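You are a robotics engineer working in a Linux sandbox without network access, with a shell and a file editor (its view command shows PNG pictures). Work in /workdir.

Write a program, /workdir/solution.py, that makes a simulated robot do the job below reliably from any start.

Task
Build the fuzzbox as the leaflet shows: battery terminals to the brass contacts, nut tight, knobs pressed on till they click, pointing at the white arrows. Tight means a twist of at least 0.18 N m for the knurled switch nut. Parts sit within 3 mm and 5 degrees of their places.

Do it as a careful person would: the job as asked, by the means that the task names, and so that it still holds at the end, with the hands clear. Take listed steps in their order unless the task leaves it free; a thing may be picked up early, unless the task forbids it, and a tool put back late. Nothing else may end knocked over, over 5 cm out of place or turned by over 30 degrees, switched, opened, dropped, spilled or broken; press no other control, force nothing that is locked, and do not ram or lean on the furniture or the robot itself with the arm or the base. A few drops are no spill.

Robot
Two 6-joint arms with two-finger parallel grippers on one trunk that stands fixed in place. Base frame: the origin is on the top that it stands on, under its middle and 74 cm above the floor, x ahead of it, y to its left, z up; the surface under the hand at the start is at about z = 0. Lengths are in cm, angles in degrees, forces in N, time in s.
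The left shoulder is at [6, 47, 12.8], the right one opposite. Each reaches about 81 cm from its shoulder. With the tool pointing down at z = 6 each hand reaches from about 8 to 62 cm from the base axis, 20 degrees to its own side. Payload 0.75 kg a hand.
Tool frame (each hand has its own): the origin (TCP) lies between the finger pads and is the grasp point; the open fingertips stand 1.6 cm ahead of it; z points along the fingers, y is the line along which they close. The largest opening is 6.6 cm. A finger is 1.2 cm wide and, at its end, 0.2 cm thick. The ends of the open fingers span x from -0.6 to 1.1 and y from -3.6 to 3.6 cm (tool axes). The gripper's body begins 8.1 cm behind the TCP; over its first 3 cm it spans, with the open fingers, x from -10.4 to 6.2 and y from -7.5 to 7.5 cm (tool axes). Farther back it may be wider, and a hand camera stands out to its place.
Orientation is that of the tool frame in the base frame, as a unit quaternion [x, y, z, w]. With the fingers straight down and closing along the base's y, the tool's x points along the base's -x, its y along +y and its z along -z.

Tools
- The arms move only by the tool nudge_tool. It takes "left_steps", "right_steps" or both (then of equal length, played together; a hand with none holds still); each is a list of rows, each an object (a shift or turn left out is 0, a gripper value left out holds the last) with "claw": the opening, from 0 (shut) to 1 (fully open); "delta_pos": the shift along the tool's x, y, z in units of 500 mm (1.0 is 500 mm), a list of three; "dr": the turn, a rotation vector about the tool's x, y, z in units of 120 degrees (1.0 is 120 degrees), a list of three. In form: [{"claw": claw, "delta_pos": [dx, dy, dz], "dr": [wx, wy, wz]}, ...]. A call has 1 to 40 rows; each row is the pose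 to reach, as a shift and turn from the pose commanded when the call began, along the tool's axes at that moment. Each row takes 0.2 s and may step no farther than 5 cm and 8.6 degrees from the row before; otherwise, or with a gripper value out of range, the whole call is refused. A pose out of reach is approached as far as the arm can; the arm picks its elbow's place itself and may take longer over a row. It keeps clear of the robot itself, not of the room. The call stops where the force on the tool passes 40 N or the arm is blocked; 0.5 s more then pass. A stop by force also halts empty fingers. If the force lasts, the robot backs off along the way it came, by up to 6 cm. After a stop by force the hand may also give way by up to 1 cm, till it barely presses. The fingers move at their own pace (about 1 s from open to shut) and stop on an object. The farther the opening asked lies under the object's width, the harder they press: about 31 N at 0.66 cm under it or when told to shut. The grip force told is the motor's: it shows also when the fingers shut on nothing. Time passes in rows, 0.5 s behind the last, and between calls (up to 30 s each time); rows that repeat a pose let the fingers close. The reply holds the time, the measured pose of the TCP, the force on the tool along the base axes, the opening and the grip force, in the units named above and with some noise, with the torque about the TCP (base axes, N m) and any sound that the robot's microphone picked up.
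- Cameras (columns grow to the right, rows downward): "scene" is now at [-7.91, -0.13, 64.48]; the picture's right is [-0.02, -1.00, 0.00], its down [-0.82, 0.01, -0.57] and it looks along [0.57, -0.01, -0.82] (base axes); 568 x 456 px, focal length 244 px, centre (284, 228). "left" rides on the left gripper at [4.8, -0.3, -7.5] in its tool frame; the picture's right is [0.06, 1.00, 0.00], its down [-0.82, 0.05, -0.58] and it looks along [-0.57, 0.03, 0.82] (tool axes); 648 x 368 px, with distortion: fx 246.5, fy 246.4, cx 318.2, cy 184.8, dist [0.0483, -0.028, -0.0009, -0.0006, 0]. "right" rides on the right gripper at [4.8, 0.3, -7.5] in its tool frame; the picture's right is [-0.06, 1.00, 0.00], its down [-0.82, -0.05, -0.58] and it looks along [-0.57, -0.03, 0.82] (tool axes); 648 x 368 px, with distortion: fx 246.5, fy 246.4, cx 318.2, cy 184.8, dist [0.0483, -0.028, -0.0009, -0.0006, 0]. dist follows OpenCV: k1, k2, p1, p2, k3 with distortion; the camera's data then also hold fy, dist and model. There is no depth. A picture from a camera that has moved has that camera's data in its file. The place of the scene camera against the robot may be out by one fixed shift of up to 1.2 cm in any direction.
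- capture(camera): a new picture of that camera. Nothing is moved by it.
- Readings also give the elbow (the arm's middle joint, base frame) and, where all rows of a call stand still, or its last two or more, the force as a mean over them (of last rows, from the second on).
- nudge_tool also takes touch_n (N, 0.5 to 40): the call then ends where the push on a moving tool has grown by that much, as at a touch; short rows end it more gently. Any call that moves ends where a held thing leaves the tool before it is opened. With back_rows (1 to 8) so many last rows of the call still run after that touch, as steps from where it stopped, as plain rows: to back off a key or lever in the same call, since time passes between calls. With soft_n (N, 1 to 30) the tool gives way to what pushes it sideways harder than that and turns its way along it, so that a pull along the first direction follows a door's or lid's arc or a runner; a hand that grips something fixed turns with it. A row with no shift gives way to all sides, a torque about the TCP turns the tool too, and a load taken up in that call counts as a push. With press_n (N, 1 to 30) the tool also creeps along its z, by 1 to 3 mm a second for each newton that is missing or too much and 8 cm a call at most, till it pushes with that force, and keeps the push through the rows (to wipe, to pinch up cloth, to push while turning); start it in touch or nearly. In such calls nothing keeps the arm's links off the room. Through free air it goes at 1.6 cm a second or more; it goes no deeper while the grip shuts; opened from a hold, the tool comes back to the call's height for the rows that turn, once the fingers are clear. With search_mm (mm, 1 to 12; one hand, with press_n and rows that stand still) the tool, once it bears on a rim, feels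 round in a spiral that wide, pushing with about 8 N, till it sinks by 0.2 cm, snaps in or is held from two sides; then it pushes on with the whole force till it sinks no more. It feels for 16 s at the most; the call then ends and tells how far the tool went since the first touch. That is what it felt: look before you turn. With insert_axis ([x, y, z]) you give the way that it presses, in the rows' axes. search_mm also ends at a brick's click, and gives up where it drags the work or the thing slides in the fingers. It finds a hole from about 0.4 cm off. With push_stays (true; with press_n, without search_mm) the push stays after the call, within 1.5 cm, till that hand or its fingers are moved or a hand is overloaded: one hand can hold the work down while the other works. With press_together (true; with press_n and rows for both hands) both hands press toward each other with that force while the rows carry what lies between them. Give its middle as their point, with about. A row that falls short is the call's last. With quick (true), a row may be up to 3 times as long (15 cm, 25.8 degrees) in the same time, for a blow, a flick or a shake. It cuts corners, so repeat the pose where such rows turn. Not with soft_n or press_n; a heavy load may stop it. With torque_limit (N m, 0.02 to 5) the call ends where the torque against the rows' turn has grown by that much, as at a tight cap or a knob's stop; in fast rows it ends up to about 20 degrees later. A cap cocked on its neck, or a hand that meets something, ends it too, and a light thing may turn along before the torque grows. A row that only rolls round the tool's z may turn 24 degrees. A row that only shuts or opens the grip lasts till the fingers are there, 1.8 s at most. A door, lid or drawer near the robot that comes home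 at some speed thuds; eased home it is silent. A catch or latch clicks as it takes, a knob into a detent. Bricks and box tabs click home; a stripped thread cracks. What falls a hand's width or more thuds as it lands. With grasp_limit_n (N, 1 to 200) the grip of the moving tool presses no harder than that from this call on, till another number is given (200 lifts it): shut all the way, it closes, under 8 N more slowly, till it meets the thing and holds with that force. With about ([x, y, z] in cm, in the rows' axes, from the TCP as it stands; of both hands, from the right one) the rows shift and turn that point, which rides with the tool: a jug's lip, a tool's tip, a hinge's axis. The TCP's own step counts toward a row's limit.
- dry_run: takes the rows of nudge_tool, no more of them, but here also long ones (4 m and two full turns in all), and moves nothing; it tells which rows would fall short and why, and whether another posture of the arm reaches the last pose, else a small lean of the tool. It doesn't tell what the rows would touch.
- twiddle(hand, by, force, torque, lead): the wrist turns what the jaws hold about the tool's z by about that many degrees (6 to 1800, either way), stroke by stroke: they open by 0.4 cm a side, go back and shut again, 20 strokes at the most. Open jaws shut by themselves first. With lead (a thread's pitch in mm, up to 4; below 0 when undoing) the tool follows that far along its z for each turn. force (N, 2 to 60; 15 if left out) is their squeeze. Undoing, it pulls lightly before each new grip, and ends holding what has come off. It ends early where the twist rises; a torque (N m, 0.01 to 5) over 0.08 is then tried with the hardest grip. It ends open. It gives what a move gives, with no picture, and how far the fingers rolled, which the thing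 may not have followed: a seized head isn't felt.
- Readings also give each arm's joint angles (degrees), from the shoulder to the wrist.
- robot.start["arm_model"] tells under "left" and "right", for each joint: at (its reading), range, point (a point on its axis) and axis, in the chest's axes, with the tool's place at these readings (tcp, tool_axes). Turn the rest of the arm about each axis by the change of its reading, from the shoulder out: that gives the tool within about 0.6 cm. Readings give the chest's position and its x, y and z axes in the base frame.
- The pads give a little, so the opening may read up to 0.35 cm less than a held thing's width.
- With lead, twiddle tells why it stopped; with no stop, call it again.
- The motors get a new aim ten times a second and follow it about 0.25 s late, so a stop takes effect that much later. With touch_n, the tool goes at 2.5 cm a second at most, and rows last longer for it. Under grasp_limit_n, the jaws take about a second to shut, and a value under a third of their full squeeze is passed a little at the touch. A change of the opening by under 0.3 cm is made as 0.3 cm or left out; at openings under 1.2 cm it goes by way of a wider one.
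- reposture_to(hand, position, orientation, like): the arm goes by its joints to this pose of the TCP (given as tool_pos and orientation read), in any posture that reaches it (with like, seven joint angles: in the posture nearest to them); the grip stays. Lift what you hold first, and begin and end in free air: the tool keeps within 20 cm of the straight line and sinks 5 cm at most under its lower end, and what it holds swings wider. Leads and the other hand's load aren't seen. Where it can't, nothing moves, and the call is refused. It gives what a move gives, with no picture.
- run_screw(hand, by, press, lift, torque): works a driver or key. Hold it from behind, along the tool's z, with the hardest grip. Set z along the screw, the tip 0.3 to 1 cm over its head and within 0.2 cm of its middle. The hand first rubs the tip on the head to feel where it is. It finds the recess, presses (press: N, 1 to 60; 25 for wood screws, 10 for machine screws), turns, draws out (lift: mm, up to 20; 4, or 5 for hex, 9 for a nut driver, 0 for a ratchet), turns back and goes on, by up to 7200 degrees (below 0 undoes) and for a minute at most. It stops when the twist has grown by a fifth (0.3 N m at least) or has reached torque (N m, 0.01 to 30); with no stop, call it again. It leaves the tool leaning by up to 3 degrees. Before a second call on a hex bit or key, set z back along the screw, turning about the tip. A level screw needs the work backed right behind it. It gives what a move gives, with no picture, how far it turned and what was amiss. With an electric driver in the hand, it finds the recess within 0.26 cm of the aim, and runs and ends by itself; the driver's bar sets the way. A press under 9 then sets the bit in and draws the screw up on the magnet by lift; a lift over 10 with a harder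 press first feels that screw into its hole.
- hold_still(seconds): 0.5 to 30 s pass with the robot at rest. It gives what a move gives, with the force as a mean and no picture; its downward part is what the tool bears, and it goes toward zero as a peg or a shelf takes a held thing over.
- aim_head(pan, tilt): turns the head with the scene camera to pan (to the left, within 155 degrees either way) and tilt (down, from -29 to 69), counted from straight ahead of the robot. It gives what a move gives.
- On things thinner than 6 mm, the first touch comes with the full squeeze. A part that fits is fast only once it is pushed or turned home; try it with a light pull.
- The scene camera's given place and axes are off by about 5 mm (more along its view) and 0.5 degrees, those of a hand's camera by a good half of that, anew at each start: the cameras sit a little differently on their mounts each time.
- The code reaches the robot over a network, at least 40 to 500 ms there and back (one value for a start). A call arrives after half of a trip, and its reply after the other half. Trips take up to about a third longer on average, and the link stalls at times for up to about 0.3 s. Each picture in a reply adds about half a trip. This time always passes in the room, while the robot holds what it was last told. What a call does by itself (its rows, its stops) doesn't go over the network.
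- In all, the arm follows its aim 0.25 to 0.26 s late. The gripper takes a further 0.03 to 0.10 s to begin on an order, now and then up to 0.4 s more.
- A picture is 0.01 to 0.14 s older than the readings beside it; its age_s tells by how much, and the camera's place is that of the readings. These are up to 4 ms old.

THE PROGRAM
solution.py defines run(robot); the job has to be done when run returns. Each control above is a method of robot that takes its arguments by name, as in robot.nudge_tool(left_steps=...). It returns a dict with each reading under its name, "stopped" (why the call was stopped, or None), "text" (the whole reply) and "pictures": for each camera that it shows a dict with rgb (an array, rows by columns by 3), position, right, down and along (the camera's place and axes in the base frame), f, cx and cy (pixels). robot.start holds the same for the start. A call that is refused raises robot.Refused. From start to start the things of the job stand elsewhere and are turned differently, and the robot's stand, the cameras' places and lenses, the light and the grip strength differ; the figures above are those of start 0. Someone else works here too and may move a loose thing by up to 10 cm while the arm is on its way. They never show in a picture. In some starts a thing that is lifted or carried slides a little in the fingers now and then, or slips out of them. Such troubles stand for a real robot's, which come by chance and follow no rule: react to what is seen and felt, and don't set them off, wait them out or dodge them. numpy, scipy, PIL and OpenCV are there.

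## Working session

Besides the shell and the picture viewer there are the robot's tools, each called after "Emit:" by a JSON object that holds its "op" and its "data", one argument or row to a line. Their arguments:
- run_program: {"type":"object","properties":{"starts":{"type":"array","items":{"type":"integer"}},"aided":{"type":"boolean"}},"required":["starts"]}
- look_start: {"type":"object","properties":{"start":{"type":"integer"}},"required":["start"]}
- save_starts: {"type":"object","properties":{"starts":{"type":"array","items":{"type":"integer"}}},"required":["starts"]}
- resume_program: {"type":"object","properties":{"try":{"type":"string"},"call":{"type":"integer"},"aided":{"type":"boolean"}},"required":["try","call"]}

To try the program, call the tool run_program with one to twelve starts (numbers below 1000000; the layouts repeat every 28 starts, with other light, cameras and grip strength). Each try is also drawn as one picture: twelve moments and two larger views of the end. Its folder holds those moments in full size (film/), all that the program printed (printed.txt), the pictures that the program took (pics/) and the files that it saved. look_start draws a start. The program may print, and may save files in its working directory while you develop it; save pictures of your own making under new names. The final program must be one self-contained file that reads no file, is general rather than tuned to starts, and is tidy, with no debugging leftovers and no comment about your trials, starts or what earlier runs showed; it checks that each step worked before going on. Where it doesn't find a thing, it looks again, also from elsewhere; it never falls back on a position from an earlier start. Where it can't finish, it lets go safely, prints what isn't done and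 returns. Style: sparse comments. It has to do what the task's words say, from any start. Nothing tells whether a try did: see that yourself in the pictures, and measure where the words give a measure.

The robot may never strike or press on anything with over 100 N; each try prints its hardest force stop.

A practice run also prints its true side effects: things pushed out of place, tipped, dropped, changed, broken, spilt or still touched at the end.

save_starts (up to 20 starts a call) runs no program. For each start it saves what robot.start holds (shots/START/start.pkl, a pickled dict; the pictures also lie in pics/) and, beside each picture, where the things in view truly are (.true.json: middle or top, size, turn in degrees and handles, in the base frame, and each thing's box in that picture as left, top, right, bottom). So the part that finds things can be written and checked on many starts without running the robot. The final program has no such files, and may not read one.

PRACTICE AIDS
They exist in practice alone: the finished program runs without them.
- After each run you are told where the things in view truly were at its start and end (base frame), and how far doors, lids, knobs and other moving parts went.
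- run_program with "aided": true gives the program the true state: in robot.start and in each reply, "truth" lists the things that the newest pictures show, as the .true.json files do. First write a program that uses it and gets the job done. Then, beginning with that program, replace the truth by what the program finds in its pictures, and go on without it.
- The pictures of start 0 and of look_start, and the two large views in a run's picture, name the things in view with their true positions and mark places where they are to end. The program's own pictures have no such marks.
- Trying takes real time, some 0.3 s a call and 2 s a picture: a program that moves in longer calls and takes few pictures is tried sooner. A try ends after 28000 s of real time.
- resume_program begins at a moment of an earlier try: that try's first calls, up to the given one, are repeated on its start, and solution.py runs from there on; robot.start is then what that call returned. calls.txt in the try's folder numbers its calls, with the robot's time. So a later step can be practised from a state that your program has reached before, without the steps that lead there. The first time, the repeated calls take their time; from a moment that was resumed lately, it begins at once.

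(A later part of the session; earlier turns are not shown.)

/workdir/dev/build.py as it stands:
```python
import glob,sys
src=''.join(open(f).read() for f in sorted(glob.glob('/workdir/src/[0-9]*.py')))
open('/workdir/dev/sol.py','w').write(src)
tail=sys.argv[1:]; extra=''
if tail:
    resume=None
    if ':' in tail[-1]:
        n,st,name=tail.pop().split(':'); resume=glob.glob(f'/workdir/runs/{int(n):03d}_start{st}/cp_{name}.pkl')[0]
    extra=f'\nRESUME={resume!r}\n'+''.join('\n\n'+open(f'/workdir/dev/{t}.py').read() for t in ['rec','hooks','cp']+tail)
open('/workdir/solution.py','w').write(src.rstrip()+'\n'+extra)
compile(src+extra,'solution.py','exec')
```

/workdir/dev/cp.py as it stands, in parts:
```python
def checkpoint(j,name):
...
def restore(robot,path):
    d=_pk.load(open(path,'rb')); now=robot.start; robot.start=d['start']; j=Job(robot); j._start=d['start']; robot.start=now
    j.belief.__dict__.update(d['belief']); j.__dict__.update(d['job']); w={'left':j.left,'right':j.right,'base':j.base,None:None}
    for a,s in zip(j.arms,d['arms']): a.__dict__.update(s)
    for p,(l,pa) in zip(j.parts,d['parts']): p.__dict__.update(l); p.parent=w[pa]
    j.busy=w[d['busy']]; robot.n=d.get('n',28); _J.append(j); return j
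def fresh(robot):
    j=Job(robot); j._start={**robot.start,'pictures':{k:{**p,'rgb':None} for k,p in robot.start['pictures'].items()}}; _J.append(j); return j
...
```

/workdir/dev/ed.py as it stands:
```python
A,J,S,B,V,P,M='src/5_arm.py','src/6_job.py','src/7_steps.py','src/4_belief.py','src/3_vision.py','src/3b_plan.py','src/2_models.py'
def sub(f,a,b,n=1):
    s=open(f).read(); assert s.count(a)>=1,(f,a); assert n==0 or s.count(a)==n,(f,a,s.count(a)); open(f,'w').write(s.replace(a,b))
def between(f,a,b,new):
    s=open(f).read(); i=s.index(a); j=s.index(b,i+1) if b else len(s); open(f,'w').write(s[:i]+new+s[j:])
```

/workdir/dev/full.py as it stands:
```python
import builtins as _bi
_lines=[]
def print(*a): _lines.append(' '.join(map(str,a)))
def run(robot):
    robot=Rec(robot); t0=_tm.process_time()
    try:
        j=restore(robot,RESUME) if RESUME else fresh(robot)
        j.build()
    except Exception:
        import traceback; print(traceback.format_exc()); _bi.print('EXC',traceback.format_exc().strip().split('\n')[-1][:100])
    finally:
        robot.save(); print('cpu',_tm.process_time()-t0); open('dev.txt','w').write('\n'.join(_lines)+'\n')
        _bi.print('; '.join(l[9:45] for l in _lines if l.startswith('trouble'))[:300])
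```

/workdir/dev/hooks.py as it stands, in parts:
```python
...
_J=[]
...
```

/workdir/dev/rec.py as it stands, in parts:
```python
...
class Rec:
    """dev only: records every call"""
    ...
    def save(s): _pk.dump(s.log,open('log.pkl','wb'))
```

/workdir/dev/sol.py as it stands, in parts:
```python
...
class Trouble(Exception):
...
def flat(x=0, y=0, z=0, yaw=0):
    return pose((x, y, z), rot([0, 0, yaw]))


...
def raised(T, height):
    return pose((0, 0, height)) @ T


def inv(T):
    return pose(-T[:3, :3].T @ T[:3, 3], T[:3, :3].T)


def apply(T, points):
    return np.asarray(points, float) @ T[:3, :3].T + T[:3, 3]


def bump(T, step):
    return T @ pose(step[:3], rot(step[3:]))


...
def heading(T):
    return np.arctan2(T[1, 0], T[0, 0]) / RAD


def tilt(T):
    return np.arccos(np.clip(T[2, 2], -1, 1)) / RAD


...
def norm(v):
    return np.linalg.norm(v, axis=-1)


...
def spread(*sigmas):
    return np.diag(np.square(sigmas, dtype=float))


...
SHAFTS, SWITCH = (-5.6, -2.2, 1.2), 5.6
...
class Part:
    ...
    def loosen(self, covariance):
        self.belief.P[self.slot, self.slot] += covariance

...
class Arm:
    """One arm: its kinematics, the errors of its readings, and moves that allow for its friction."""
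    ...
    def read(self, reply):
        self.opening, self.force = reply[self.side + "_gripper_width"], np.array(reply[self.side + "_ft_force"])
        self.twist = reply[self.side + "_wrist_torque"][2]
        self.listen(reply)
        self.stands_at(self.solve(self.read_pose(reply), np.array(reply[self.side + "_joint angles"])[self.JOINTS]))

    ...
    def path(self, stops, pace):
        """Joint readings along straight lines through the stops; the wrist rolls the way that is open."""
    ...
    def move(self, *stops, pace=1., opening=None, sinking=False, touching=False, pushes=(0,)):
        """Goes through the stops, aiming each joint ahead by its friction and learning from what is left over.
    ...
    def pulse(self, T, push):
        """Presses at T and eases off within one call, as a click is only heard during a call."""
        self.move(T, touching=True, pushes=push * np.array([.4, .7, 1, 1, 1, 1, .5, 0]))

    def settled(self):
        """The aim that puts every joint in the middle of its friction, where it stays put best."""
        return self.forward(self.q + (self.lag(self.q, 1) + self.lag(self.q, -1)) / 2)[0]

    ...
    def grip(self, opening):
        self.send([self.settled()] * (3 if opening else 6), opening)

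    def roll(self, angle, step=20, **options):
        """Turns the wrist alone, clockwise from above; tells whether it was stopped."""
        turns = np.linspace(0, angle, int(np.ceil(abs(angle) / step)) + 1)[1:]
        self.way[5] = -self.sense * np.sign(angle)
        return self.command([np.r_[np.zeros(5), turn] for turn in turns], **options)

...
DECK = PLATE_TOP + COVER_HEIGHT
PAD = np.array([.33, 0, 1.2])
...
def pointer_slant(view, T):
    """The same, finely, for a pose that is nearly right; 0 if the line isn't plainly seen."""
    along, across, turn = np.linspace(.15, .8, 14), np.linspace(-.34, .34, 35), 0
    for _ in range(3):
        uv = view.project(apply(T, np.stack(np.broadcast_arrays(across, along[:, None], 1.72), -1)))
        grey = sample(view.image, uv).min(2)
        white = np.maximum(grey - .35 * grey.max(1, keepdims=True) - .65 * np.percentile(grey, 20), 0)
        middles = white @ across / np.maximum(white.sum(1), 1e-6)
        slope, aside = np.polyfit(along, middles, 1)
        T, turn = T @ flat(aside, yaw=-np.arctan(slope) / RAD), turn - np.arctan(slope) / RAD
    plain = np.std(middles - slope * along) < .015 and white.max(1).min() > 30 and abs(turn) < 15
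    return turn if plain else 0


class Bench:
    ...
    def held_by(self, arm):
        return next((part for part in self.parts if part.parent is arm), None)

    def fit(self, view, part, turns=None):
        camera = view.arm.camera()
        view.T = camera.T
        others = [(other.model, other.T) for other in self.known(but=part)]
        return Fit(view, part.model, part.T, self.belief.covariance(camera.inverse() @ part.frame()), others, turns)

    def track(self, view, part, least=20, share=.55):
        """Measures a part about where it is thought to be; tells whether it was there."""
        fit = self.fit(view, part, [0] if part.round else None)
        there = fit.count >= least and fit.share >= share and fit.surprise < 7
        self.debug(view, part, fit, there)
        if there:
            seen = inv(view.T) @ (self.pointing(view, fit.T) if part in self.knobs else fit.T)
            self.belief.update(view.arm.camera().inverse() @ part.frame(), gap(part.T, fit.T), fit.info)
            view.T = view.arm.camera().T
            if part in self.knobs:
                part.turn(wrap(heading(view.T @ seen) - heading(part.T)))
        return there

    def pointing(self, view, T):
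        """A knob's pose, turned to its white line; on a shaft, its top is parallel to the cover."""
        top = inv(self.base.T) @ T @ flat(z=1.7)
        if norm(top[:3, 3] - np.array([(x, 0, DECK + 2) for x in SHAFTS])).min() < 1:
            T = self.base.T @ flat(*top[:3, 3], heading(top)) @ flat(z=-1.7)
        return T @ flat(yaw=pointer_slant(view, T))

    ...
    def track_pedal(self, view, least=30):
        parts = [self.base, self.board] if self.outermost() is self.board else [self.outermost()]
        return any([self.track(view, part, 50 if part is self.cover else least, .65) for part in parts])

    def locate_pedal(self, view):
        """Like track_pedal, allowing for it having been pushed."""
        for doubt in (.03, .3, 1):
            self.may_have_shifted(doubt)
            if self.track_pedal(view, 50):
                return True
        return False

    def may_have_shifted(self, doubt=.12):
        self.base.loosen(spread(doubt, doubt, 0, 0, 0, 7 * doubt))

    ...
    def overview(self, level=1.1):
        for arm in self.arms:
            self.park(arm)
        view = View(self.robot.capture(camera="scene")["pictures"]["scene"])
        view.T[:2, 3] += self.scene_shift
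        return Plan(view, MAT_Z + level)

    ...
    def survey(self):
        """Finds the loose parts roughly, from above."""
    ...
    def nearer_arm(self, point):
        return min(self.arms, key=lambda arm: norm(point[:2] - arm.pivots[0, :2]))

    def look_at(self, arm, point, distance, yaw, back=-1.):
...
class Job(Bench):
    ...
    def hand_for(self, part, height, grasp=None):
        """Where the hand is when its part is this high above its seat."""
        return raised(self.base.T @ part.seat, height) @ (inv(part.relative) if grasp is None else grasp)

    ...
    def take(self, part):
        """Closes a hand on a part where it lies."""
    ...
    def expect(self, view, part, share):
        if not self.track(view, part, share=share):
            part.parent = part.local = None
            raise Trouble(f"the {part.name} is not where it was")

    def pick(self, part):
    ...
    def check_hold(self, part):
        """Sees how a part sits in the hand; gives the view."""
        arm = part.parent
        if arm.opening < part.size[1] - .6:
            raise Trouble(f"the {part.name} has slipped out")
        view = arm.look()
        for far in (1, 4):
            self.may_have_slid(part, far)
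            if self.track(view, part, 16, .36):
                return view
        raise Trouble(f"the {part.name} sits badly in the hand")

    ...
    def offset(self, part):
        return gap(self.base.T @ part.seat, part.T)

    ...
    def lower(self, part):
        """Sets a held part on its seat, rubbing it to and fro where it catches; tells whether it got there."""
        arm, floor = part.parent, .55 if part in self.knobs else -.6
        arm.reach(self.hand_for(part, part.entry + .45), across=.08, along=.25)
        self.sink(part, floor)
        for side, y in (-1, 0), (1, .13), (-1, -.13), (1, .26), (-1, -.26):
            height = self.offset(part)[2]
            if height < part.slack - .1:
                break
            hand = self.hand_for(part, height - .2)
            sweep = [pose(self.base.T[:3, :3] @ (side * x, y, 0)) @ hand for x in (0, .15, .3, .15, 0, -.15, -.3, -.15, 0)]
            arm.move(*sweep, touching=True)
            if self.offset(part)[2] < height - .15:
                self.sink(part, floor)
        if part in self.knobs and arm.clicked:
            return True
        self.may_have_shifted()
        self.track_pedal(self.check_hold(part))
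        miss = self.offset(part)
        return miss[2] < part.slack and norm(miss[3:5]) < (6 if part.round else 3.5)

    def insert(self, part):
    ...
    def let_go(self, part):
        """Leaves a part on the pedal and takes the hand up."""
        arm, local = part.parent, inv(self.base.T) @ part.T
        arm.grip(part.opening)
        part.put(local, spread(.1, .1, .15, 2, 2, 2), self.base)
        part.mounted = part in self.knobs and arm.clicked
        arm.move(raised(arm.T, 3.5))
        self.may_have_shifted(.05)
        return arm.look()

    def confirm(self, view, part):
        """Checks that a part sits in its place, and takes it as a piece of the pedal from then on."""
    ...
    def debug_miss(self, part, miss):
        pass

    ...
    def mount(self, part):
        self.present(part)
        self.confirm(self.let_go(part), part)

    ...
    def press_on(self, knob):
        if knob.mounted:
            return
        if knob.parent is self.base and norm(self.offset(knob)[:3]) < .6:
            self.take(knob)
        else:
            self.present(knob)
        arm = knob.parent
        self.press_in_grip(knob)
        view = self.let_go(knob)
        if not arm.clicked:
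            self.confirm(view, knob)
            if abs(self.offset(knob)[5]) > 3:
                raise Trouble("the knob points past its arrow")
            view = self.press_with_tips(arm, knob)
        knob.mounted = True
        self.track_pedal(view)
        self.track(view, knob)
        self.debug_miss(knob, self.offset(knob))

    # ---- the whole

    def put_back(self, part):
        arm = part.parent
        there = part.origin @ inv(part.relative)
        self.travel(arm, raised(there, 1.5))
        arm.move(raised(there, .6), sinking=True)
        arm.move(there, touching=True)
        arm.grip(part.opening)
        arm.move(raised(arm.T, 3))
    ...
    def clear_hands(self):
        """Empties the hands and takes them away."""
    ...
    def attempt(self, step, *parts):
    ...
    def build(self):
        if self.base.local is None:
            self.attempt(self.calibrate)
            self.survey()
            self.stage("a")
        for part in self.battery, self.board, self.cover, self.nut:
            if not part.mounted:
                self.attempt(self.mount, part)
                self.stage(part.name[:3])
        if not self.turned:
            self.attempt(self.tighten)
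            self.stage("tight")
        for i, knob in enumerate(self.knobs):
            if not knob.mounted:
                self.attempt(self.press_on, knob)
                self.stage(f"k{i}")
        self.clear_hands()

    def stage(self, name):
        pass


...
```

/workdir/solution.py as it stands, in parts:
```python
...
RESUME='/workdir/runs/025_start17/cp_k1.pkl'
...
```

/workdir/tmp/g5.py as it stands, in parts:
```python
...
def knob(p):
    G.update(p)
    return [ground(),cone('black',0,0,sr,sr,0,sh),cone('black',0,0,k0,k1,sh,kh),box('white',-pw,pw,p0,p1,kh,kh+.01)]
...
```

Emit:
{"op": "resume_program", "data": {
  "try": "025_start17",
  "call": 280
}}

```text
start 17: the program ran to its end; ended at 491 s after 20 calls; force stops 0; side effects: none; picture: runs/026_start17/film.png
truly, at the start (base frame, cm): yellow pedal battery middle [30.9, 22.1, 2.0], turned -120.0 degrees; fuzz circuit board middle [21.5, -17.0, 3.6], turned -90.0 degrees; orange pedal cover middle [22.5, 24.5, 2.8], turned -94.0 degrees; knurled switch nut middle [37.9, 13.5, 1.7], turned 105.0 degrees; black pedal knob middle [36.3, -3.1, 2.0], turned -72.0 degrees; black pedal knob middle [36.7, -10.5, 2.0], turned -87.0 degrees; black pedal knob middle [33.5, -16.4, 2.0], turned 104.0 degrees; pedal parts board middle [29.0, 4.0, 1.1], turned -90.0 degrees; pedal base middle [22.5, 4.0, 4.1], turned -90.0 degrees; fuzzbox leaflet middle [54.9, 3.9, 13.3], turned -91.0 degrees; teal t-shirt middle [54.2, -34.7, 4.4], its own corners (two of the hem, then the upper outer ends) [[44.8, -35.5, 0.3], [55.2, -32.9, 0.2], [46.1, -47.6, 1.2], [47.3, -28.8, 0.1]], the middle of its top edge [65.2, -37.9, 0.5], 12% lying open
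truly, at the end (base frame, cm): fuzz circuit board middle [22.0, 5.7, 5.0], turned -97.0 degrees; orange pedal cover middle [21.7, 3.8, 3.4], turned -96.0 degrees; knurled switch nut middle [21.2, -1.8, 5.7], turned 130.0 degrees; black pedal knob middle [22.4, 9.4, 6.1], turned -96.0 degrees; black pedal knob middle [22.0, 6.0, 6.1], turned -101.0 degrees; black pedal knob middle [33.5, -16.4, 2.0], turned 104.0 degrees; pedal base middle [21.8, 3.8, 4.1], turned -96.0 degrees; pedal parts board middle [29.0, 4.0, 1.1], turned -90.0 degrees; teal t-shirt middle [54.2, -34.7, 4.4], its own corners (two of the hem, then the upper outer ends) [[44.8, -35.5, 0.3], [55.2, -32.9, 0.2], [46.1, -47.6, 1.2], [47.3, -28.8, 0.1]], the middle of its top edge [65.2, -37.9, 0.5], 12% lying open; fuzzbox leaflet middle [54.9, 3.9, 13.3], turned -91.0 degrees
rr [0.08 0.07 0.07] [-0.1  0.1  0. ] f [ 0.  -1.8  2.2] w 3.3   
[285] t=477.5 Ls [21.86  5.9   7.47] y-62 err [ 0.03 -0.07  0.09] [-0.   0.1  0.1] f [ 0.6 -1.4  3.4] w 3.3   
  [286] left knob ok  n=53 sh=0.88 su=1.4 [-0.03  0.01 -0.04 -0.12  0.32 -0.51]
[287] L grip 0.0 -> 1.85 f [-0.3  0.6  0.6]  
offset [ 0.04 -0.04  0.23  0.56  0.05  4.09]
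[288] L roll 3 -> 4 tw 0.02 w 1.82 z 7.59 f [ 0.3 -0.8 -0.7]  
  [289] left knob ok  n=43 sh=1.00 su=0.8 [ 0.07  0.04 -0.07 -0.37  0.79 -0.53]
  hold knob pad at [-0.   0.   0.2] up [-0.02 -0.   -1.  ]
  [289] left cover ok  n=148 sh=0.97 su=2.5 [ 0.09 -0.02  0.16  0.15 -0.08 -0.11]
offset [0.01 0.04 0.05 0.13 1.   2.79] base -95.78053402946168
[290] L roll 3 -> 1 tw 0.01 w 1.82 z 7.49 f [ 0.2 -0.4 -0.3]  
  [291] left knob ok  n=43 sh=0.98 su=0.4 [ 0.01  0.01 -0.03  0.04  0.43  0.24]
  hold knob pad at [-0.02 -0.01  0.22] up [-0.03 -0.01 -1.  ]
  [291] left cover ok  n=151 sh=0.97 su=1.0 [-0.    0.01  0.04  0.04  0.01 -0.01]
offset [0.01 0.08 0.01 0.28 1.33 2.2 ] base -95.763258100703
[292] L roll 3 -> -1 tw 0.02 w 1.82 z 7.47 f [ 0.7 -2.5 -0.5]  
  [293] left knob ok  n=40 sh=0.91 su=0.5 [ 0.    0.   -0.03  0.06  0.23 -1.21]
  hold knob pad at [-0.03 -0.01  0.25] up [-0.03 -0.01 -1.  ]
  [293] left cover ok  n=147 sh=0.97 su=0.5 [-0.01  0.    0.01  0.02  0.05 -0.  ]
offset [ 0.02  0.08 -0.02  0.27  1.55  0.43] base -95.73953976971993
[294] L roll 3 -> -4 tw 0.01 w 1.82 z 7.47 f [ 0.5 -1.8 -0.4]  
  [295] left knob ok  n=41 sh=0.93 su=0.8 [-0.    0.   -0.   -0.16 -0.05 -2.41]
  hold knob pad at [-0.03 -0.01  0.25] up [-0.03 -0.01 -1.  ]
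  [295] left cover ok  n=151 sh=0.97 su=0.6 [-0.    0.01  0.01  0.    0.06  0.14]
offset [ 0.01  0.08 -0.02  0.21  1.55 -3.3 ] base -95.57216242665203
[296] L roll 3 -> -7 tw 0.04 w 1.82 z 7.46 f [ 1.2 -2.4 -0.3]  
  [297] left knob ok  n=42 sh=0.98 su=0.5 [-0.   -0.   -0.02 -0.08  0.49 -1.29]
  hold knob pad at [-0.04 -0.01  0.27] up [-0.04 -0.01 -1.  ]
  [297] left cover ok  n=142 sh=0.96 su=0.4 [ 0.01 -0.02  0.01  0.01 -0.   -0.28]
offset [-0.    0.08 -0.05  0.15  1.93 -5.18] base -95.84779559342377
[298] L grip 3.3 -> 3.3 f [ 1.1 -1.8  0.7]  
[299] t=490.6 L  [21.87  5.86 10.95] y-76 err [-0.24  0.08  0.14] [ 0.3 -0.2 -0.1] f [ 0.4  1.8 -4.1] w 3.3   
  [300] left cover ok  n=178 sh=0.97 su=0.7 [-0.02 -0.01  0.04  0.03  0.   -0.04]
  [300] left knob ok  n=50 sh=0.88 su=0.8 [-0.02 -0.02  0.09 -0.1  -1.04 -0.07]
offset [-0.02  0.07  0.02  0.01  0.89 -5.  ] base -95.87210128985653
```

```bash
cd /workdir; ls runs | tail -3; tail -3 runs/026_start17/calls.txt | cut -c1-200; cat > dev/x9.py <<'E'
def run(robot):
    robot=Rec(robot)
    try:
        j=restore(robot,RESUME); knob=j.knobs[1]
        arm=j.take(knob)
        for k in range(5):
            arm.roll(3)
        j.may_have_shifted(.2); j.track_pedal(j.check_hold(knob)); print('offset',j.offset(knob),'base',heading(j.base.T))
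        T=arm.T; z0=inv(arm.T)@j.base.T
        for h in (.3,.6):
            arm.move(raised(T,h)); j.base.loosen(spread(.2,.2,.5,3,3,1)); j.track_pedal(j.check_hold(knob)); print('PULL',h,'offset',j.offset(knob),'base',j.base.T[:3,3],tilt(j.base.T))
        arm.move(T,touching=True); arm.pulse(T,1.); arm.pulse(T,2.); print('clicked',arm.clicked)
        j.base.loosen(spread(.2,.2,.5,3,3,1))
        v=j.let_go(knob); j.locate_pedal(v); knob.loosen(spread(0,0,0,0,0,8)); j.track(v,knob); print('offset',j.offset(knob),'base',heading(j.base.T))
    except Exception:
        import traceback; print(traceback.format_exc())
    finally: robot.save()
E
python3 dev/build.py x9 25:17:k1
```

```text
025_start27
025_start3
026_start17
298 489.2 s nudge_tool
299 490.6 s nudge_tool
300 490.9 s capture
```

Emit:
{"op": "resume_program", "data": {
  "try": "025_start17",
  "call": 280
}}

```text
start 17: the program ran to its end; ended at 499 s after 23 calls; force stops 0; side effects: none; picture: runs/027_start17/film.png
truly, at the start (base frame, cm): yellow pedal battery middle [30.9, 22.1, 2.0], turned -120.0 degrees; fuzz circuit board middle [21.5, -17.0, 3.6], turned -90.0 degrees; orange pedal cover middle [22.5, 24.5, 2.8], turned -94.0 degrees; knurled switch nut middle [37.9, 13.5, 1.7], turned 105.0 degrees; black pedal knob middle [36.3, -3.1, 2.0], turned -72.0 degrees; black pedal knob middle [36.7, -10.5, 2.0], turned -87.0 degrees; black pedal knob middle [33.5, -16.4, 2.0], turned 104.0 degrees; pedal parts board middle [29.0, 4.0, 1.1], turned -90.0 degrees; pedal base middle [22.5, 4.0, 4.1], turned -90.0 degrees; fuzzbox leaflet middle [54.9, 3.9, 13.3], turned -91.0 degrees; teal t-shirt middle [54.2, -34.7, 4.4], its own corners (two of the hem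, then the upper outer ends) [[44.8, -35.5, 0.3], [55.2, -32.9, 0.2], [46.1, -47.6, 1.2], [47.3, -28.8, 0.1]], the middle of its top edge [65.2, -37.9, 0.5], 12% lying open
truly, at the end (base frame, cm): fuzz circuit board middle [22.0, 5.7, 5.0], turned -95.0 degrees; orange pedal cover middle [21.8, 3.9, 3.4], turned -96.0 degrees; knurled switch nut middle [21.2, -1.6, 5.7], turned 129.0 degrees; black pedal knob middle [22.3, 9.4, 6.1], turned -95.0 degrees; black pedal knob middle [22.0, 6.0, 6.1], turned -100.0 degrees; black pedal knob middle [33.5, -16.4, 2.0], turned 104.0 degrees; pedal base middle [21.8, 3.9, 4.1], turned -96.0 degrees; pedal parts board middle [29.0, 4.0, 1.1], turned -90.0 degrees; teal t-shirt middle [54.2, -34.7, 4.4], its own corners (two of the hem, then the upper outer ends) [[44.8, -35.5, 0.3], [55.2, -32.9, 0.2], [46.1, -47.6, 1.2], [47.3, -28.8, 0.1]], the middle of its top edge [65.2, -37.9, 0.5], 12% lying open; fuzzbox leaflet middle [54.9, 3.9, 13.3], turned -91.0 degrees
su=1.3 [-0.   -0.02 -0.03 -0.1   0.26 -0.55]
[287] L grip 0.0 -> 1.85 f [-0.4  0.8  0.5]  
[288] L roll 3 -> 4 tw 0.03 w 1.82 z 7.56 f [ 1.1 -1.1  0. ]  
[289] L roll 3 -> 2 tw 0.05 w 1.82 z 7.56 f [ 0.1 -1.2  0.8]  
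[290] L roll 3 -> -1 tw 0.05 w 1.82 z 7.56 f [ 0.3 -2.2 -0.6]  
[291] L roll 3 -> -4 tw 0.03 w 1.82 z 7.55 f [ 0.4 -2.   0.1]  
[292] L roll 3 -> -7 tw 0.05 w 1.82 z 7.55 f [ 0.6 -2.1  0.7]  
  [293] left knob ok  n=42 sh=0.95 su=1.1 [ 0.06  0.04 -0.11 -0.21  1.2   2.24]
  hold knob pad at [-0.02 -0.    0.21] up [-0.02 -0.01 -1.  ]
  [293] left cover ok  n=144 sh=0.96 su=1.8 [ 0.07 -0.01  0.13  0.11 -0.06 -0.04]
offset [-0.01  0.07  0.01  0.55  1.27 -5.35] base -95.7279976819152
[294] t=486.7 L  [21.87  5.89  7.75] y-76 err [-0.1   0.09 -0.26] [ 0.3  0.  -0.1] f [ 0.6  0.8 -6.6] w 1.82 off [-0.11 -0.04  0.06  0.45  1.59 -5.45]  
  [295] left knob ok  n=43 sh=1.00 su=0.7 [ 0.01  0.01 -0.03 -0.06  0.11 -2.18]
  hold knob pad at [-0.03 -0.01  0.24] up [-0.02 -0.01 -1.  ]
  [295] left cover ok  n=140 sh=0.97 su=0.5 [-0.02 -0.07  0.05 -0.04  0.22  0.36]
PULL 0.3 offset [-0.1   0.05 -0.03  0.47  1.48 -5.91] base [21.46  4.03  1.28] 0.16575873363004467
[296] t=488.5 L  [21.87  5.89  8.05] y-76 err [-0.15  0.18 -0.34] [ 0.7  0.1 -0.1] f [-1.   1.6 -8.2] w 1.82 off [-0.2  -0.01  0.18  0.37  1.81 -5.93]  
  [297] left knob ok  n=42 sh=0.95 su=0.7 [-0.01 -0.   -0.03 -0.29  1.17 -1.11]
  hold knob pad at [-0.05 -0.02  0.26] up [-0.05 -0.01 -1.  ]
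  [297] left cover ok  n=143 sh=0.93 su=1.1 [-0.18 -0.08  0.18 -0.38  1.    0.29]
PULL 0.6 offset [-0.1   0.07 -0.07  0.67  2.04 -4.97] base [21.38  4.2   1.46] 1.1923698447489286
[298] t=490.2 Lt [21.87  5.89  7.45] y-76 err [0.02 0.06 0.02] [ 0.  0. -0.] f [-0.8  0.7  4.8] w 1.82 off [ 0.04  0.25 -0.3   0.84  1.43 -4.87]  
[299] t=492.8 Lt [21.87  5.89  7.45] y-76 err [ 0.03  0.05 -0.01] [-0.  -0.3 -0. ] f [1.1 1.7 7.3] w 1.82 off [ 0.05  0.27 -0.34  1.1   1.43 -4.86]  
[300] t=495.4 Lt [21.87  5.89  7.45] y-76 err [ 0.04  0.04 -0.  ] [ 0.4  0.  -0. ] f [-2.5  7.   2.4] w 1.82 off [ 0.04  0.28 -0.32  0.75  1.75 -4.88]  
clicked False
[301] L grip 3.3 -> 3.3 f [-1.8  2.3 -1.6]  
[302] t=498.2 L  [21.94  5.91 10.97] y-76 err [0.09 0.09 0.2 ] [-0.2 -0.4 -0.2] f [-0.6  0.4 -3.6] w 3.3   
  [303] left cover ok  n=187 sh=0.97 su=1.2 [-0.02  0.18 -0.17  0.66 -0.81 -0.83]
  [303] left knob ok  n=51 sh=0.88 su=3.0 [ 0.03 -0.19  0.36 -0.66 -1.43  0.76]
offset [ 0.06  0.1  -0.02  0.48  0.31 -4.  ] base -95.86142606147445
```

```bash
cd /workdir; cat tmp/sl.py; python3 tmp/sl.py 23 24 25 2>&1 | cut -c1-220; grep -l "left the tool" runs/*/dev.txt runs/*/printed.txt; grep -h -B3 "left the tool" runs/02[0-4]*/dev.txt runs/0[012]*/printed.txt | cut -c1-220 | head -40
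```

```text
import glob,re,sys,numpy as np
for run in sys.argv[1:]:
  for d in sorted(glob.glob(f'runs/{int(run):03d}_start*'),key=lambda s:int(s.split('start')[1])):
    import os
    f=d+'/dev.txt' if os.path.exists(d+'/dev.txt') else d+'/printed.txt'
    last=None; out=[]; n=0; contact=False
    for l in open(f):
        m=re.match(r'\s*\[(\d+)\]',l)
        if m: n=int(m[1])
        if re.search(r'\] t=\S+ [LR]t',l): contact=True
        if 'grip 0.0' in l: last=None; contact=False
        m=re.match(r'\s+hold (.*) pad at \[(.*?)\] up \[(.*?)\]',l)
        if m:
            p=np.array(m[2].split(),float); u=np.array(m[3].split(),float)
            if last is None and abs(p).max()>.45: out.append(f"{n}:{m[1][:3]} first {p}")
            if last is not None and not contact and (np.linalg.norm(p-last[0])>.2 or np.linalg.norm(u-last[1])>.08): out.append(f"{n}:{m[1][:3]} {(p-last[0]).round(2)} {np.linalg.norm(u-last[1])*57:.0f}deg")
            last=p,u
        if 'held thing' in l and 'trouble' in l or 'slipped' in l or 'thud' in l or 'moved' in l: out.append(f"{n}:!{l.strip()[-70:] if 'thud' in l else l.strip()[9:40]}")
    print(d[5:],' | '.join(out))
023_start0 39:bat [0.03 0.   0.32] 1deg | 218:!row 1 steps farther than a row 
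023_start1 29:!the battery has moved | 43:!the battery has moved
023_start2 195:!row 1 steps farther than a row 
023_start6 153:!row 1 steps farther than a row 
023_start7 232:!row 1 steps farther than a row 
023_start8 200:!row 1 steps farther than a row 
023_start9 33:!the battery has moved | 39:!the battery has moved | 45:!the battery has moved
023_start10 
023_start11 86:cir [0.01 0.01 0.25] 0deg | 88:!stopped in row 3 (right hand): 
023_start12 
023_start13 99:cir [0.01 0.   0.27] 1deg
023_start16 29:!the battery has moved
024_start0 96:cov [-0.06  0.01  0.35] 1deg
024_start1 
024_start2 206:!stopped in row 3 (right hand): 
024_start6 
024_start7 328:kno [-0.05 -0.02  0.05] 8deg | 332:!the knob has moved | 334:!the knob has moved
024_start8 
024_start9 
024_start10 93:cov [0.02 0.   0.32] 0deg | 376:!the knob has moved
024_start11 37:bat [ 0.01 -0.02  0.33] 2deg
024_start12 370:!stopped in row 7 (left hand): t
024_start13 
024_start16 81:!the cover has moved
025_start3 62:cir [-0.02  0.    0.49] 1deg
025_start14 
025_start15 
025_start17 
025_start18 38:bat [ 0.08 -0.01  0.36] 1deg | 94:cov first [-0.01  0.03  2.07] | 95:!stopped in row 1 (left hand): t | 110:!stopped in row 5 (left hand): t
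025_start19 
025_start20 
025_start21 
025_start22 
025_start24 
025_start26 
025_start27 40:bat [ 0.01 -0.02  0.24] 1deg | 95:cov [-0.01  0.    0.32] 1deg
runs/024_start1/dev.txt
runs/024_start12/dev.txt
runs/024_start2/dev.txt
runs/025_start18/dev.txt
runs/017_start4/printed.txt
runs/022_start5/printed.txt
runs/023_start11/printed.txt
runs/023_start13/printed.txt
[216] R roll 3 -> 106 tw 0.06 w 1.89 z 7.19 f [ 3.3 -1.6 -0.5]  
[217] R roll 8 -> 98 tw 0.05 w 1.3 z 7.20 f [-0.3 -9.8 -1.5]  
[218] R roll 8 -> 91 tw 0.09 w 0.92 z 7.20 f [  1.8 -10.9   5.2]  
[219] R roll 8 -> 83 tw -0.01 w 0.0 z 7.25 f [-0.1 -2.  -0.3] stopped in row 1 (right hand): the held thing left the tool; the commanded pose is now the measured one 
--
  [369] left cover BAD n=39 sh=0.33 su=8.1 [-0.18 -0.52 -0.09 -0.58  0.34 -1.74]
  [369] left cover BAD n=69 sh=0.51 su=4.1 [-0.09  0.69  0.32  0.33 -0.34 -1.51]
  [369] left cover BAD n=67 sh=0.50 su=1.4 [-0.08  0.78  0.11  0.15 -0.1  -1.39]
[370] t=709.3 L  [27. 35. 12.] y-30 err [  0.15 -19.17  -0.91] [  1.3   0.9 -20.5] f [-0.9  0.1  0.3] w 0.0  stopped in row 7 (left hand): the held thing left the tool; the commanded pose is now the measured one 
trouble: stopped in row 7 (left hand): the held thing left the tool; the commanded pose is now the measured one
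--
[203] R grip 0.0 -> 2.32 f [ 4.6  7.9 -0.2]  
[204] R roll 300 -> 107 tw -0.03 w 1.84 z 7.32 f [3.6 4.8 2.7] stopped in row 6 (right hand): the torque grew by the amount asked; the commanded pose is now the measured one 
[205] t=378.4 Lt [26.28 11.67  6.34] y-98 err [ 0.24 -0.24  0.35] [-1.1  0.2  0.1] f [-1.6  2.   1.7] w 0.0   
[206] t=380.1 Lt [26.28 11.67  5.99] y-98 err [ 0.24 -0.34  0.74] [-1.4 -0.2  0.2] f [1.1 0.  0.5] w 0.0  stopped in row 3 (right hand): the held thing left the tool; the commanded pose is now the measured one 
trouble: stopped in row 3 (right hand): the held thing left the tool; the commanded pose is now the measured one
--
  [174] left nut ok  n=45/70 share=0.64 surprise=2.1 step=[ 0.02 -0.06  0.01 -0.07  0.04  1.01]
   switch at [25.79 -1.45  1.36] yaw -90.4 nut [ 0.12 -0.03  0.08] axis in hand [0.16 0.42 0.94]
width 2.62
roll 280 clock: 303.1 | left_tool_pos: [26.7, -2.5, 6.76] | left_ft_force: [-2.4, -0.7, 1.1] | left_wrist_torque: [-0.11, -0.01, 0.08] | left_gripper_width: 0.68 | left_gripper_force: 1.0 | left_joint angles: [67.5, 39.3
--
[99] t=154.7 L  [28.83 27.2   6.54] y-73 err [-0.12  0.12 -0.07] [ 0.1  0.2 -0.1] f [ 0.6  0.1 -5.6] w 5.74   
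  [100] left cover ok  n=174/195 sh=0.89 su=2.4 [-0.04 -0.01 -0.4  -0.28 -0.25  0.2 ]
  hold cover pad at [ 0.06 -0.    0.37] up [ 0.01 -0.   -1.  ]
[101] t=157.3 L  [20.51  5.86 12.14] y-90 err [ 7.33 19.36  0.04] [-0.4  0.8 15.8] f [ 0.3 -0.1  0.7] w 0.0  stopped in row 5 (left hand): the held thing left the tool; the commanded pose is now the measured one 
trouble: stopped in row 5 (left hand): the held thing left the tool; the commanded pose is now the measured one
--
  hold circuit board pad at [-0.   -0.01  0.37] up [-0. -0. -1.]
  [86] right base ok  n=108/134 sh=0.81 su=1.2 [-0.01 -0.04 -0.   -0.02  0.23 -0.09]
[87] t=122.2 R  [27.1   6.07  9.83] y91 err [-0.13 -0.1  -0.21] [-0.3  0.1 -0. ] f [-5.8 -9.9 -2.5] w 4.28   
[88] t=123.9 Rs [27.1   6.07  6.83] y91 err [ 0.07 -0.16 -0.57] [-0.6  0.6  0.4] f [-3.7 -7.7  0.3] w 3.02 off [ 0.17  0.06  1.43 -0.62 -0.6   0.41] stopped in row 3 (right hand): the held thing left the tool; the comman
trouble: stopped in row 3 (right hand): the held thing left the tool; the commanded pose is now the measured one
[90] R RESYNC [ 26.55 -16.25   6.01]
[90] t=128.4 R  [ 26.4  -16.84   5.01] y91 err [0.16 0.6  0.99] [ 1.6 -0.6  0.1] f [-2.1 -2.8 -1.4] w 3.02   
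[91] t=129.6 Rt [ 26.4  -16.84   4.21] y91 err [0.22 0.26 0.21] [ 0.1 -0.1 -0. ] f [0.2 0.2 3.9] w 1.43  stopped in row 3 (right hand): the held thing left the tool; the commanded pose is now the measured one 
--
                ~~~~~^^^^^^^^^^^^^^^^^
  File "solution.py", line 827, in move
    raise Trouble(stopped)
```

View /workdir/runs/025_start18/film.png

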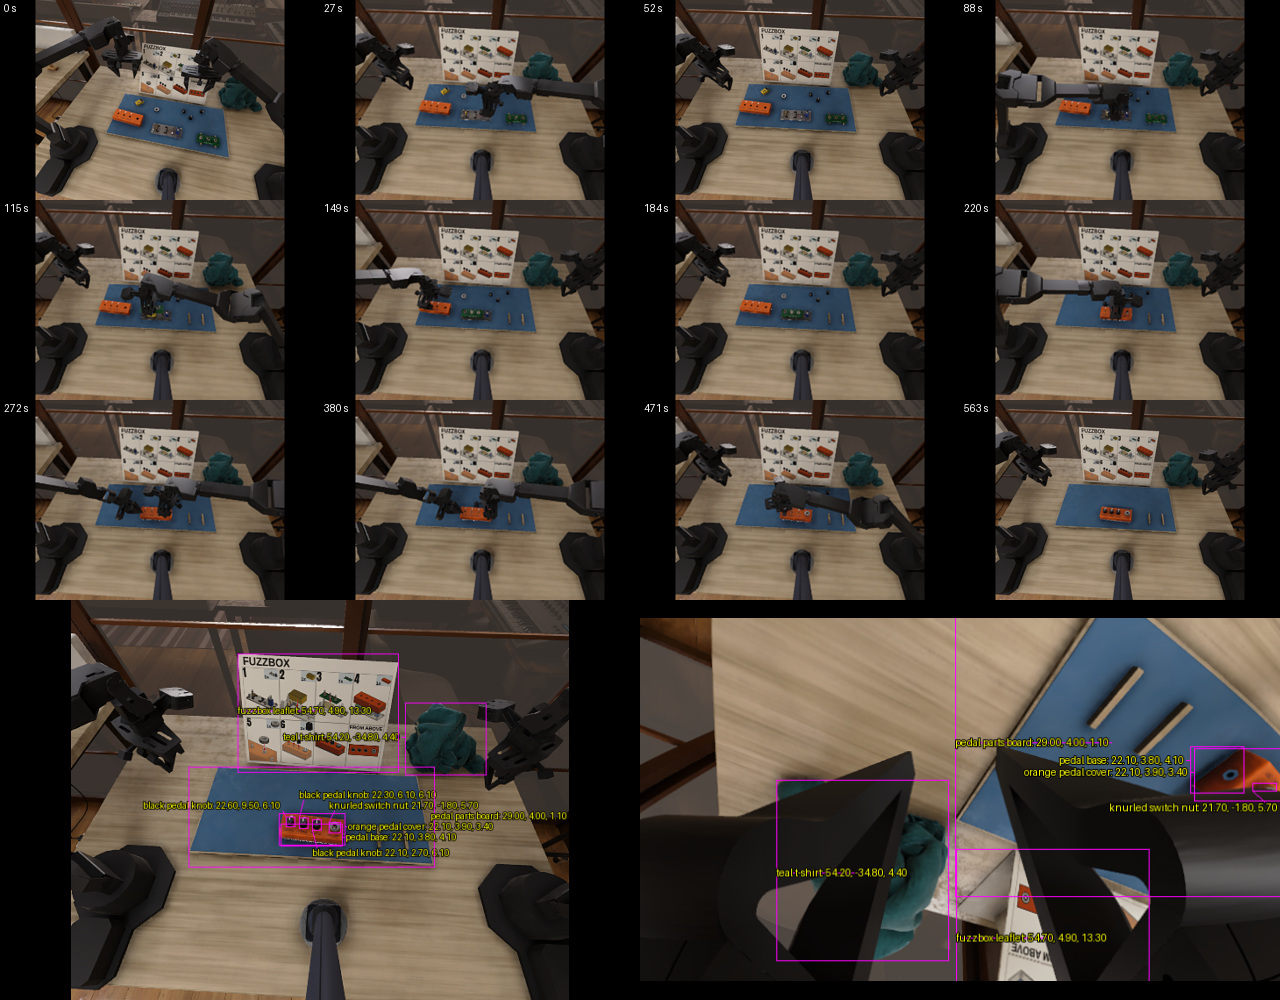

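```bash
cd /workdir; cat > tmp/e3.py <<'E'
import sys; sys.path.insert(0,'dev')
from ed import *
sub(J,"0 if the line isn't plainly seen.","None if the line isn't plainly seen.")
sub(J,"return turn if plain else 0","return turn if plain else None")
sub(J,"return T @ flat(yaw=pointer_slant(view, T))","return T @ flat(yaw=pointer_slant(view, T) or 0)")
sub(J,"there = fit.count >= least and fit.share","there = fit.count >= least * (.6 if fit.share > .9 else 1) and fit.share")
sub(S,'''        if not self.track(view, part, share=share):
            part.parent = part.local = None
            raise Trouble(f"the {part.name} is not where it was")
''','''        if self.track(view, part, share=share):
            return
        part.loosen(spread(.4, .4, .2, 2, 2, 3))
        if not self.track(view, part, 30, .7):
            part.parent = part.local = None
            raise Trouble(f"the {part.name} is not where it was")
''')
sub(S,'''            if self.track(view, part, 16, .36):
                return view
        raise''','''            if self.track(view, part, 16, .36) and apply(inv(part.relative), PAD)[2] < part.grip[2] + .65:
                return view
        raise''')
sub(S,"(1, .13), (-1, -.13), (1, .26), (-1, -.26)","(1, .18), (-1, -.18), (1, .36), (-1, -.36)")
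sub(S,"hand = self.hand_for(part, height - .2)","hand = self.hand_for(part, height - .1)")
sub(S,'''            self.confirm(view, knob)
            if abs(self.offset(knob)[5]) > 3:
                raise Trouble("the knob points past its arrow")
''','''            self.confirm(view, knob)
''')
sub(S,'''    # ---- the whole
''','''    def sees_pointer(self, view, knob):
        knob.loosen(spread(.05, .05, .05, .5, .5, 4))
        return self.track(view, knob, 16, .36) and pointer_slant(view, knob.T) is not None

    def turn_knob(self, knob):
        """Turns a knob on its shaft, in small steps, till its line meets the arrow."""
        arm = self.take(knob)
        way = np.sign(self.offset(knob)[5])
        for _ in range(12):
            view = arm.look()
            if not (self.sees_pointer(view, knob) and self.locate_pedal(view)) or way * self.offset(knob)[5] < .6:
                break
            arm.roll(way * np.clip(abs(self.offset(knob)[5]), 1.5, 6))
        self.let_go(knob)

    def point_knobs(self):
        """Looks where the knobs point, and turns those that miss their arrows."""
        unchecked = set(self.knobs)
        for look, yaw in enumerate((0, 25, -25) * 3):
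            middle = apply(self.base.T, (SHAFTS[1], 0, DECK + 1.8))
            view = self.look_at(self.busy or self.nearer_arm(middle), middle, 4, heading(self.base.T) + 90 + yaw)
            seen = [knob for knob in self.knobs if knob in unchecked and self.locate_pedal(view) and self.sees_pointer(view, knob)]
            for knob in seen:
                self.debug_miss(knob, self.offset(knob))
                if abs(self.offset(knob)[5]) < 2 + look / 6:
                    unchecked.remove(knob)
                else:
                    self.turn_knob(knob)
            if not unchecked:
                return
        raise Trouble("a knob doesn't point at its arrow")

    # ---- the whole
''')
sub(S,'''                self.stage(f"k{i}")
''','''                self.stage(f"k{i}")
        self.attempt(self.point_knobs)
''')
sub(S,"part.mounted = part in self.knobs and arm.clicked","part.mounted |= part in self.knobs and arm.clicked")
E
python3 tmp/e3.py; cat > dev/drop.py <<'E'
import zlib as _z
DROPS=[]
_command=Arm.command
def _cmd(self,steps,opening=None,**k):
    j=_J[-1]; part=j.held_by(self)
    if part is not None and DROPS and DROPS[0][0]==part.name and not k:
        name,frac=DROPS[0]; seat=(j.base.T@part.seat)[:3,3]; total=norm((part.origin[:3,3]-seat)[:2])
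        ds=[norm(((bump(self.sent,s)@inv(self.settled())@part.T)[:3,3]-seat)[:2]) for s in steps]
        hit=[i for i,d in enumerate(ds) if d<frac*total+.5]
        if hit:
            DROPS.pop(0); i=hit[0]; steps=list(steps[:i+2])
            rows=[{"delta_pos":list(s[:3]/50),"dr":list(s[3:]/120)} for s in steps]; rows[max(0,i-1)]['claw']=min(1,(part.size[1]+.9)/6.6)
            rows+=[{k:v for k,v in rows[-1].items() if k!='claw'}]*2
            r=self.robot.nudge_tool(**{self.side+'_steps':rows}); self.sent=bump(self.sent,steps[-1]); self.read(r); print('DROP',name,frac,part.T[:3,3],r.get('heard'))
            _command(self,[np.zeros(6)]*6,0); self.adrift=True
            return 'injected: the held thing left the tool'
    return _command(self,steps,opening,**k)
Arm.command=_cmd
def _pick_drop(robot,table):
    key=tuple(robot.start['left_tool_pos']); import glob as _g,os as _os
    s=int(_os.getcwd().split('start')[-1]) if 'start' in _os.getcwd() else _z.crc32(repr(key).encode())
    DROPS[:]=table[s%len(table)]; print('cwd',_os.getcwd(),'drops',DROPS)
E
cat > dev/x10.py <<'E'
TABLE=[[(n,f)] for f in (0,.15,.35,.6) for n in ('battery','circuit board','cover')]
def run(robot):
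    robot=Rec(robot)
    try:
        j=fresh(robot); _pick_drop(robot,TABLE); name=DROPS[0][0]
        j.attempt(j.calibrate); j.survey()
        for part in j.battery,j.board,j.cover:
            if part.name!=name: j.attempt(j.mount,part); continue
            try: j.mount(part)
            except Trouble as t: print('trouble:',t); j.clear_hands()
            checkpoint(j,'drop'); j.overview()
            arm=j.nearer_arm(part.origin[:3,3]); j.look_at(arm,j.base.T[:3,3]+(0,4 if arm is j.left else -4,4),12,0)
            break
    except Exception:
        import traceback; print(traceback.format_exc())
    finally: robot.save(); open('dev.txt','w').write('\n'.join(_lines)+'\n'); _bi.print([l for l in _lines if l.startswith(('cwd','DROP','trouble','Trace'))])
E
python3 - <<'E'
s=open('/workdir/dev/full.py').read()
open('/workdir/dev/quiet.py','w').write(s[:s.index('def run')])
E
python3 dev/build.py quiet drop x10
```

```text
(no output)
```

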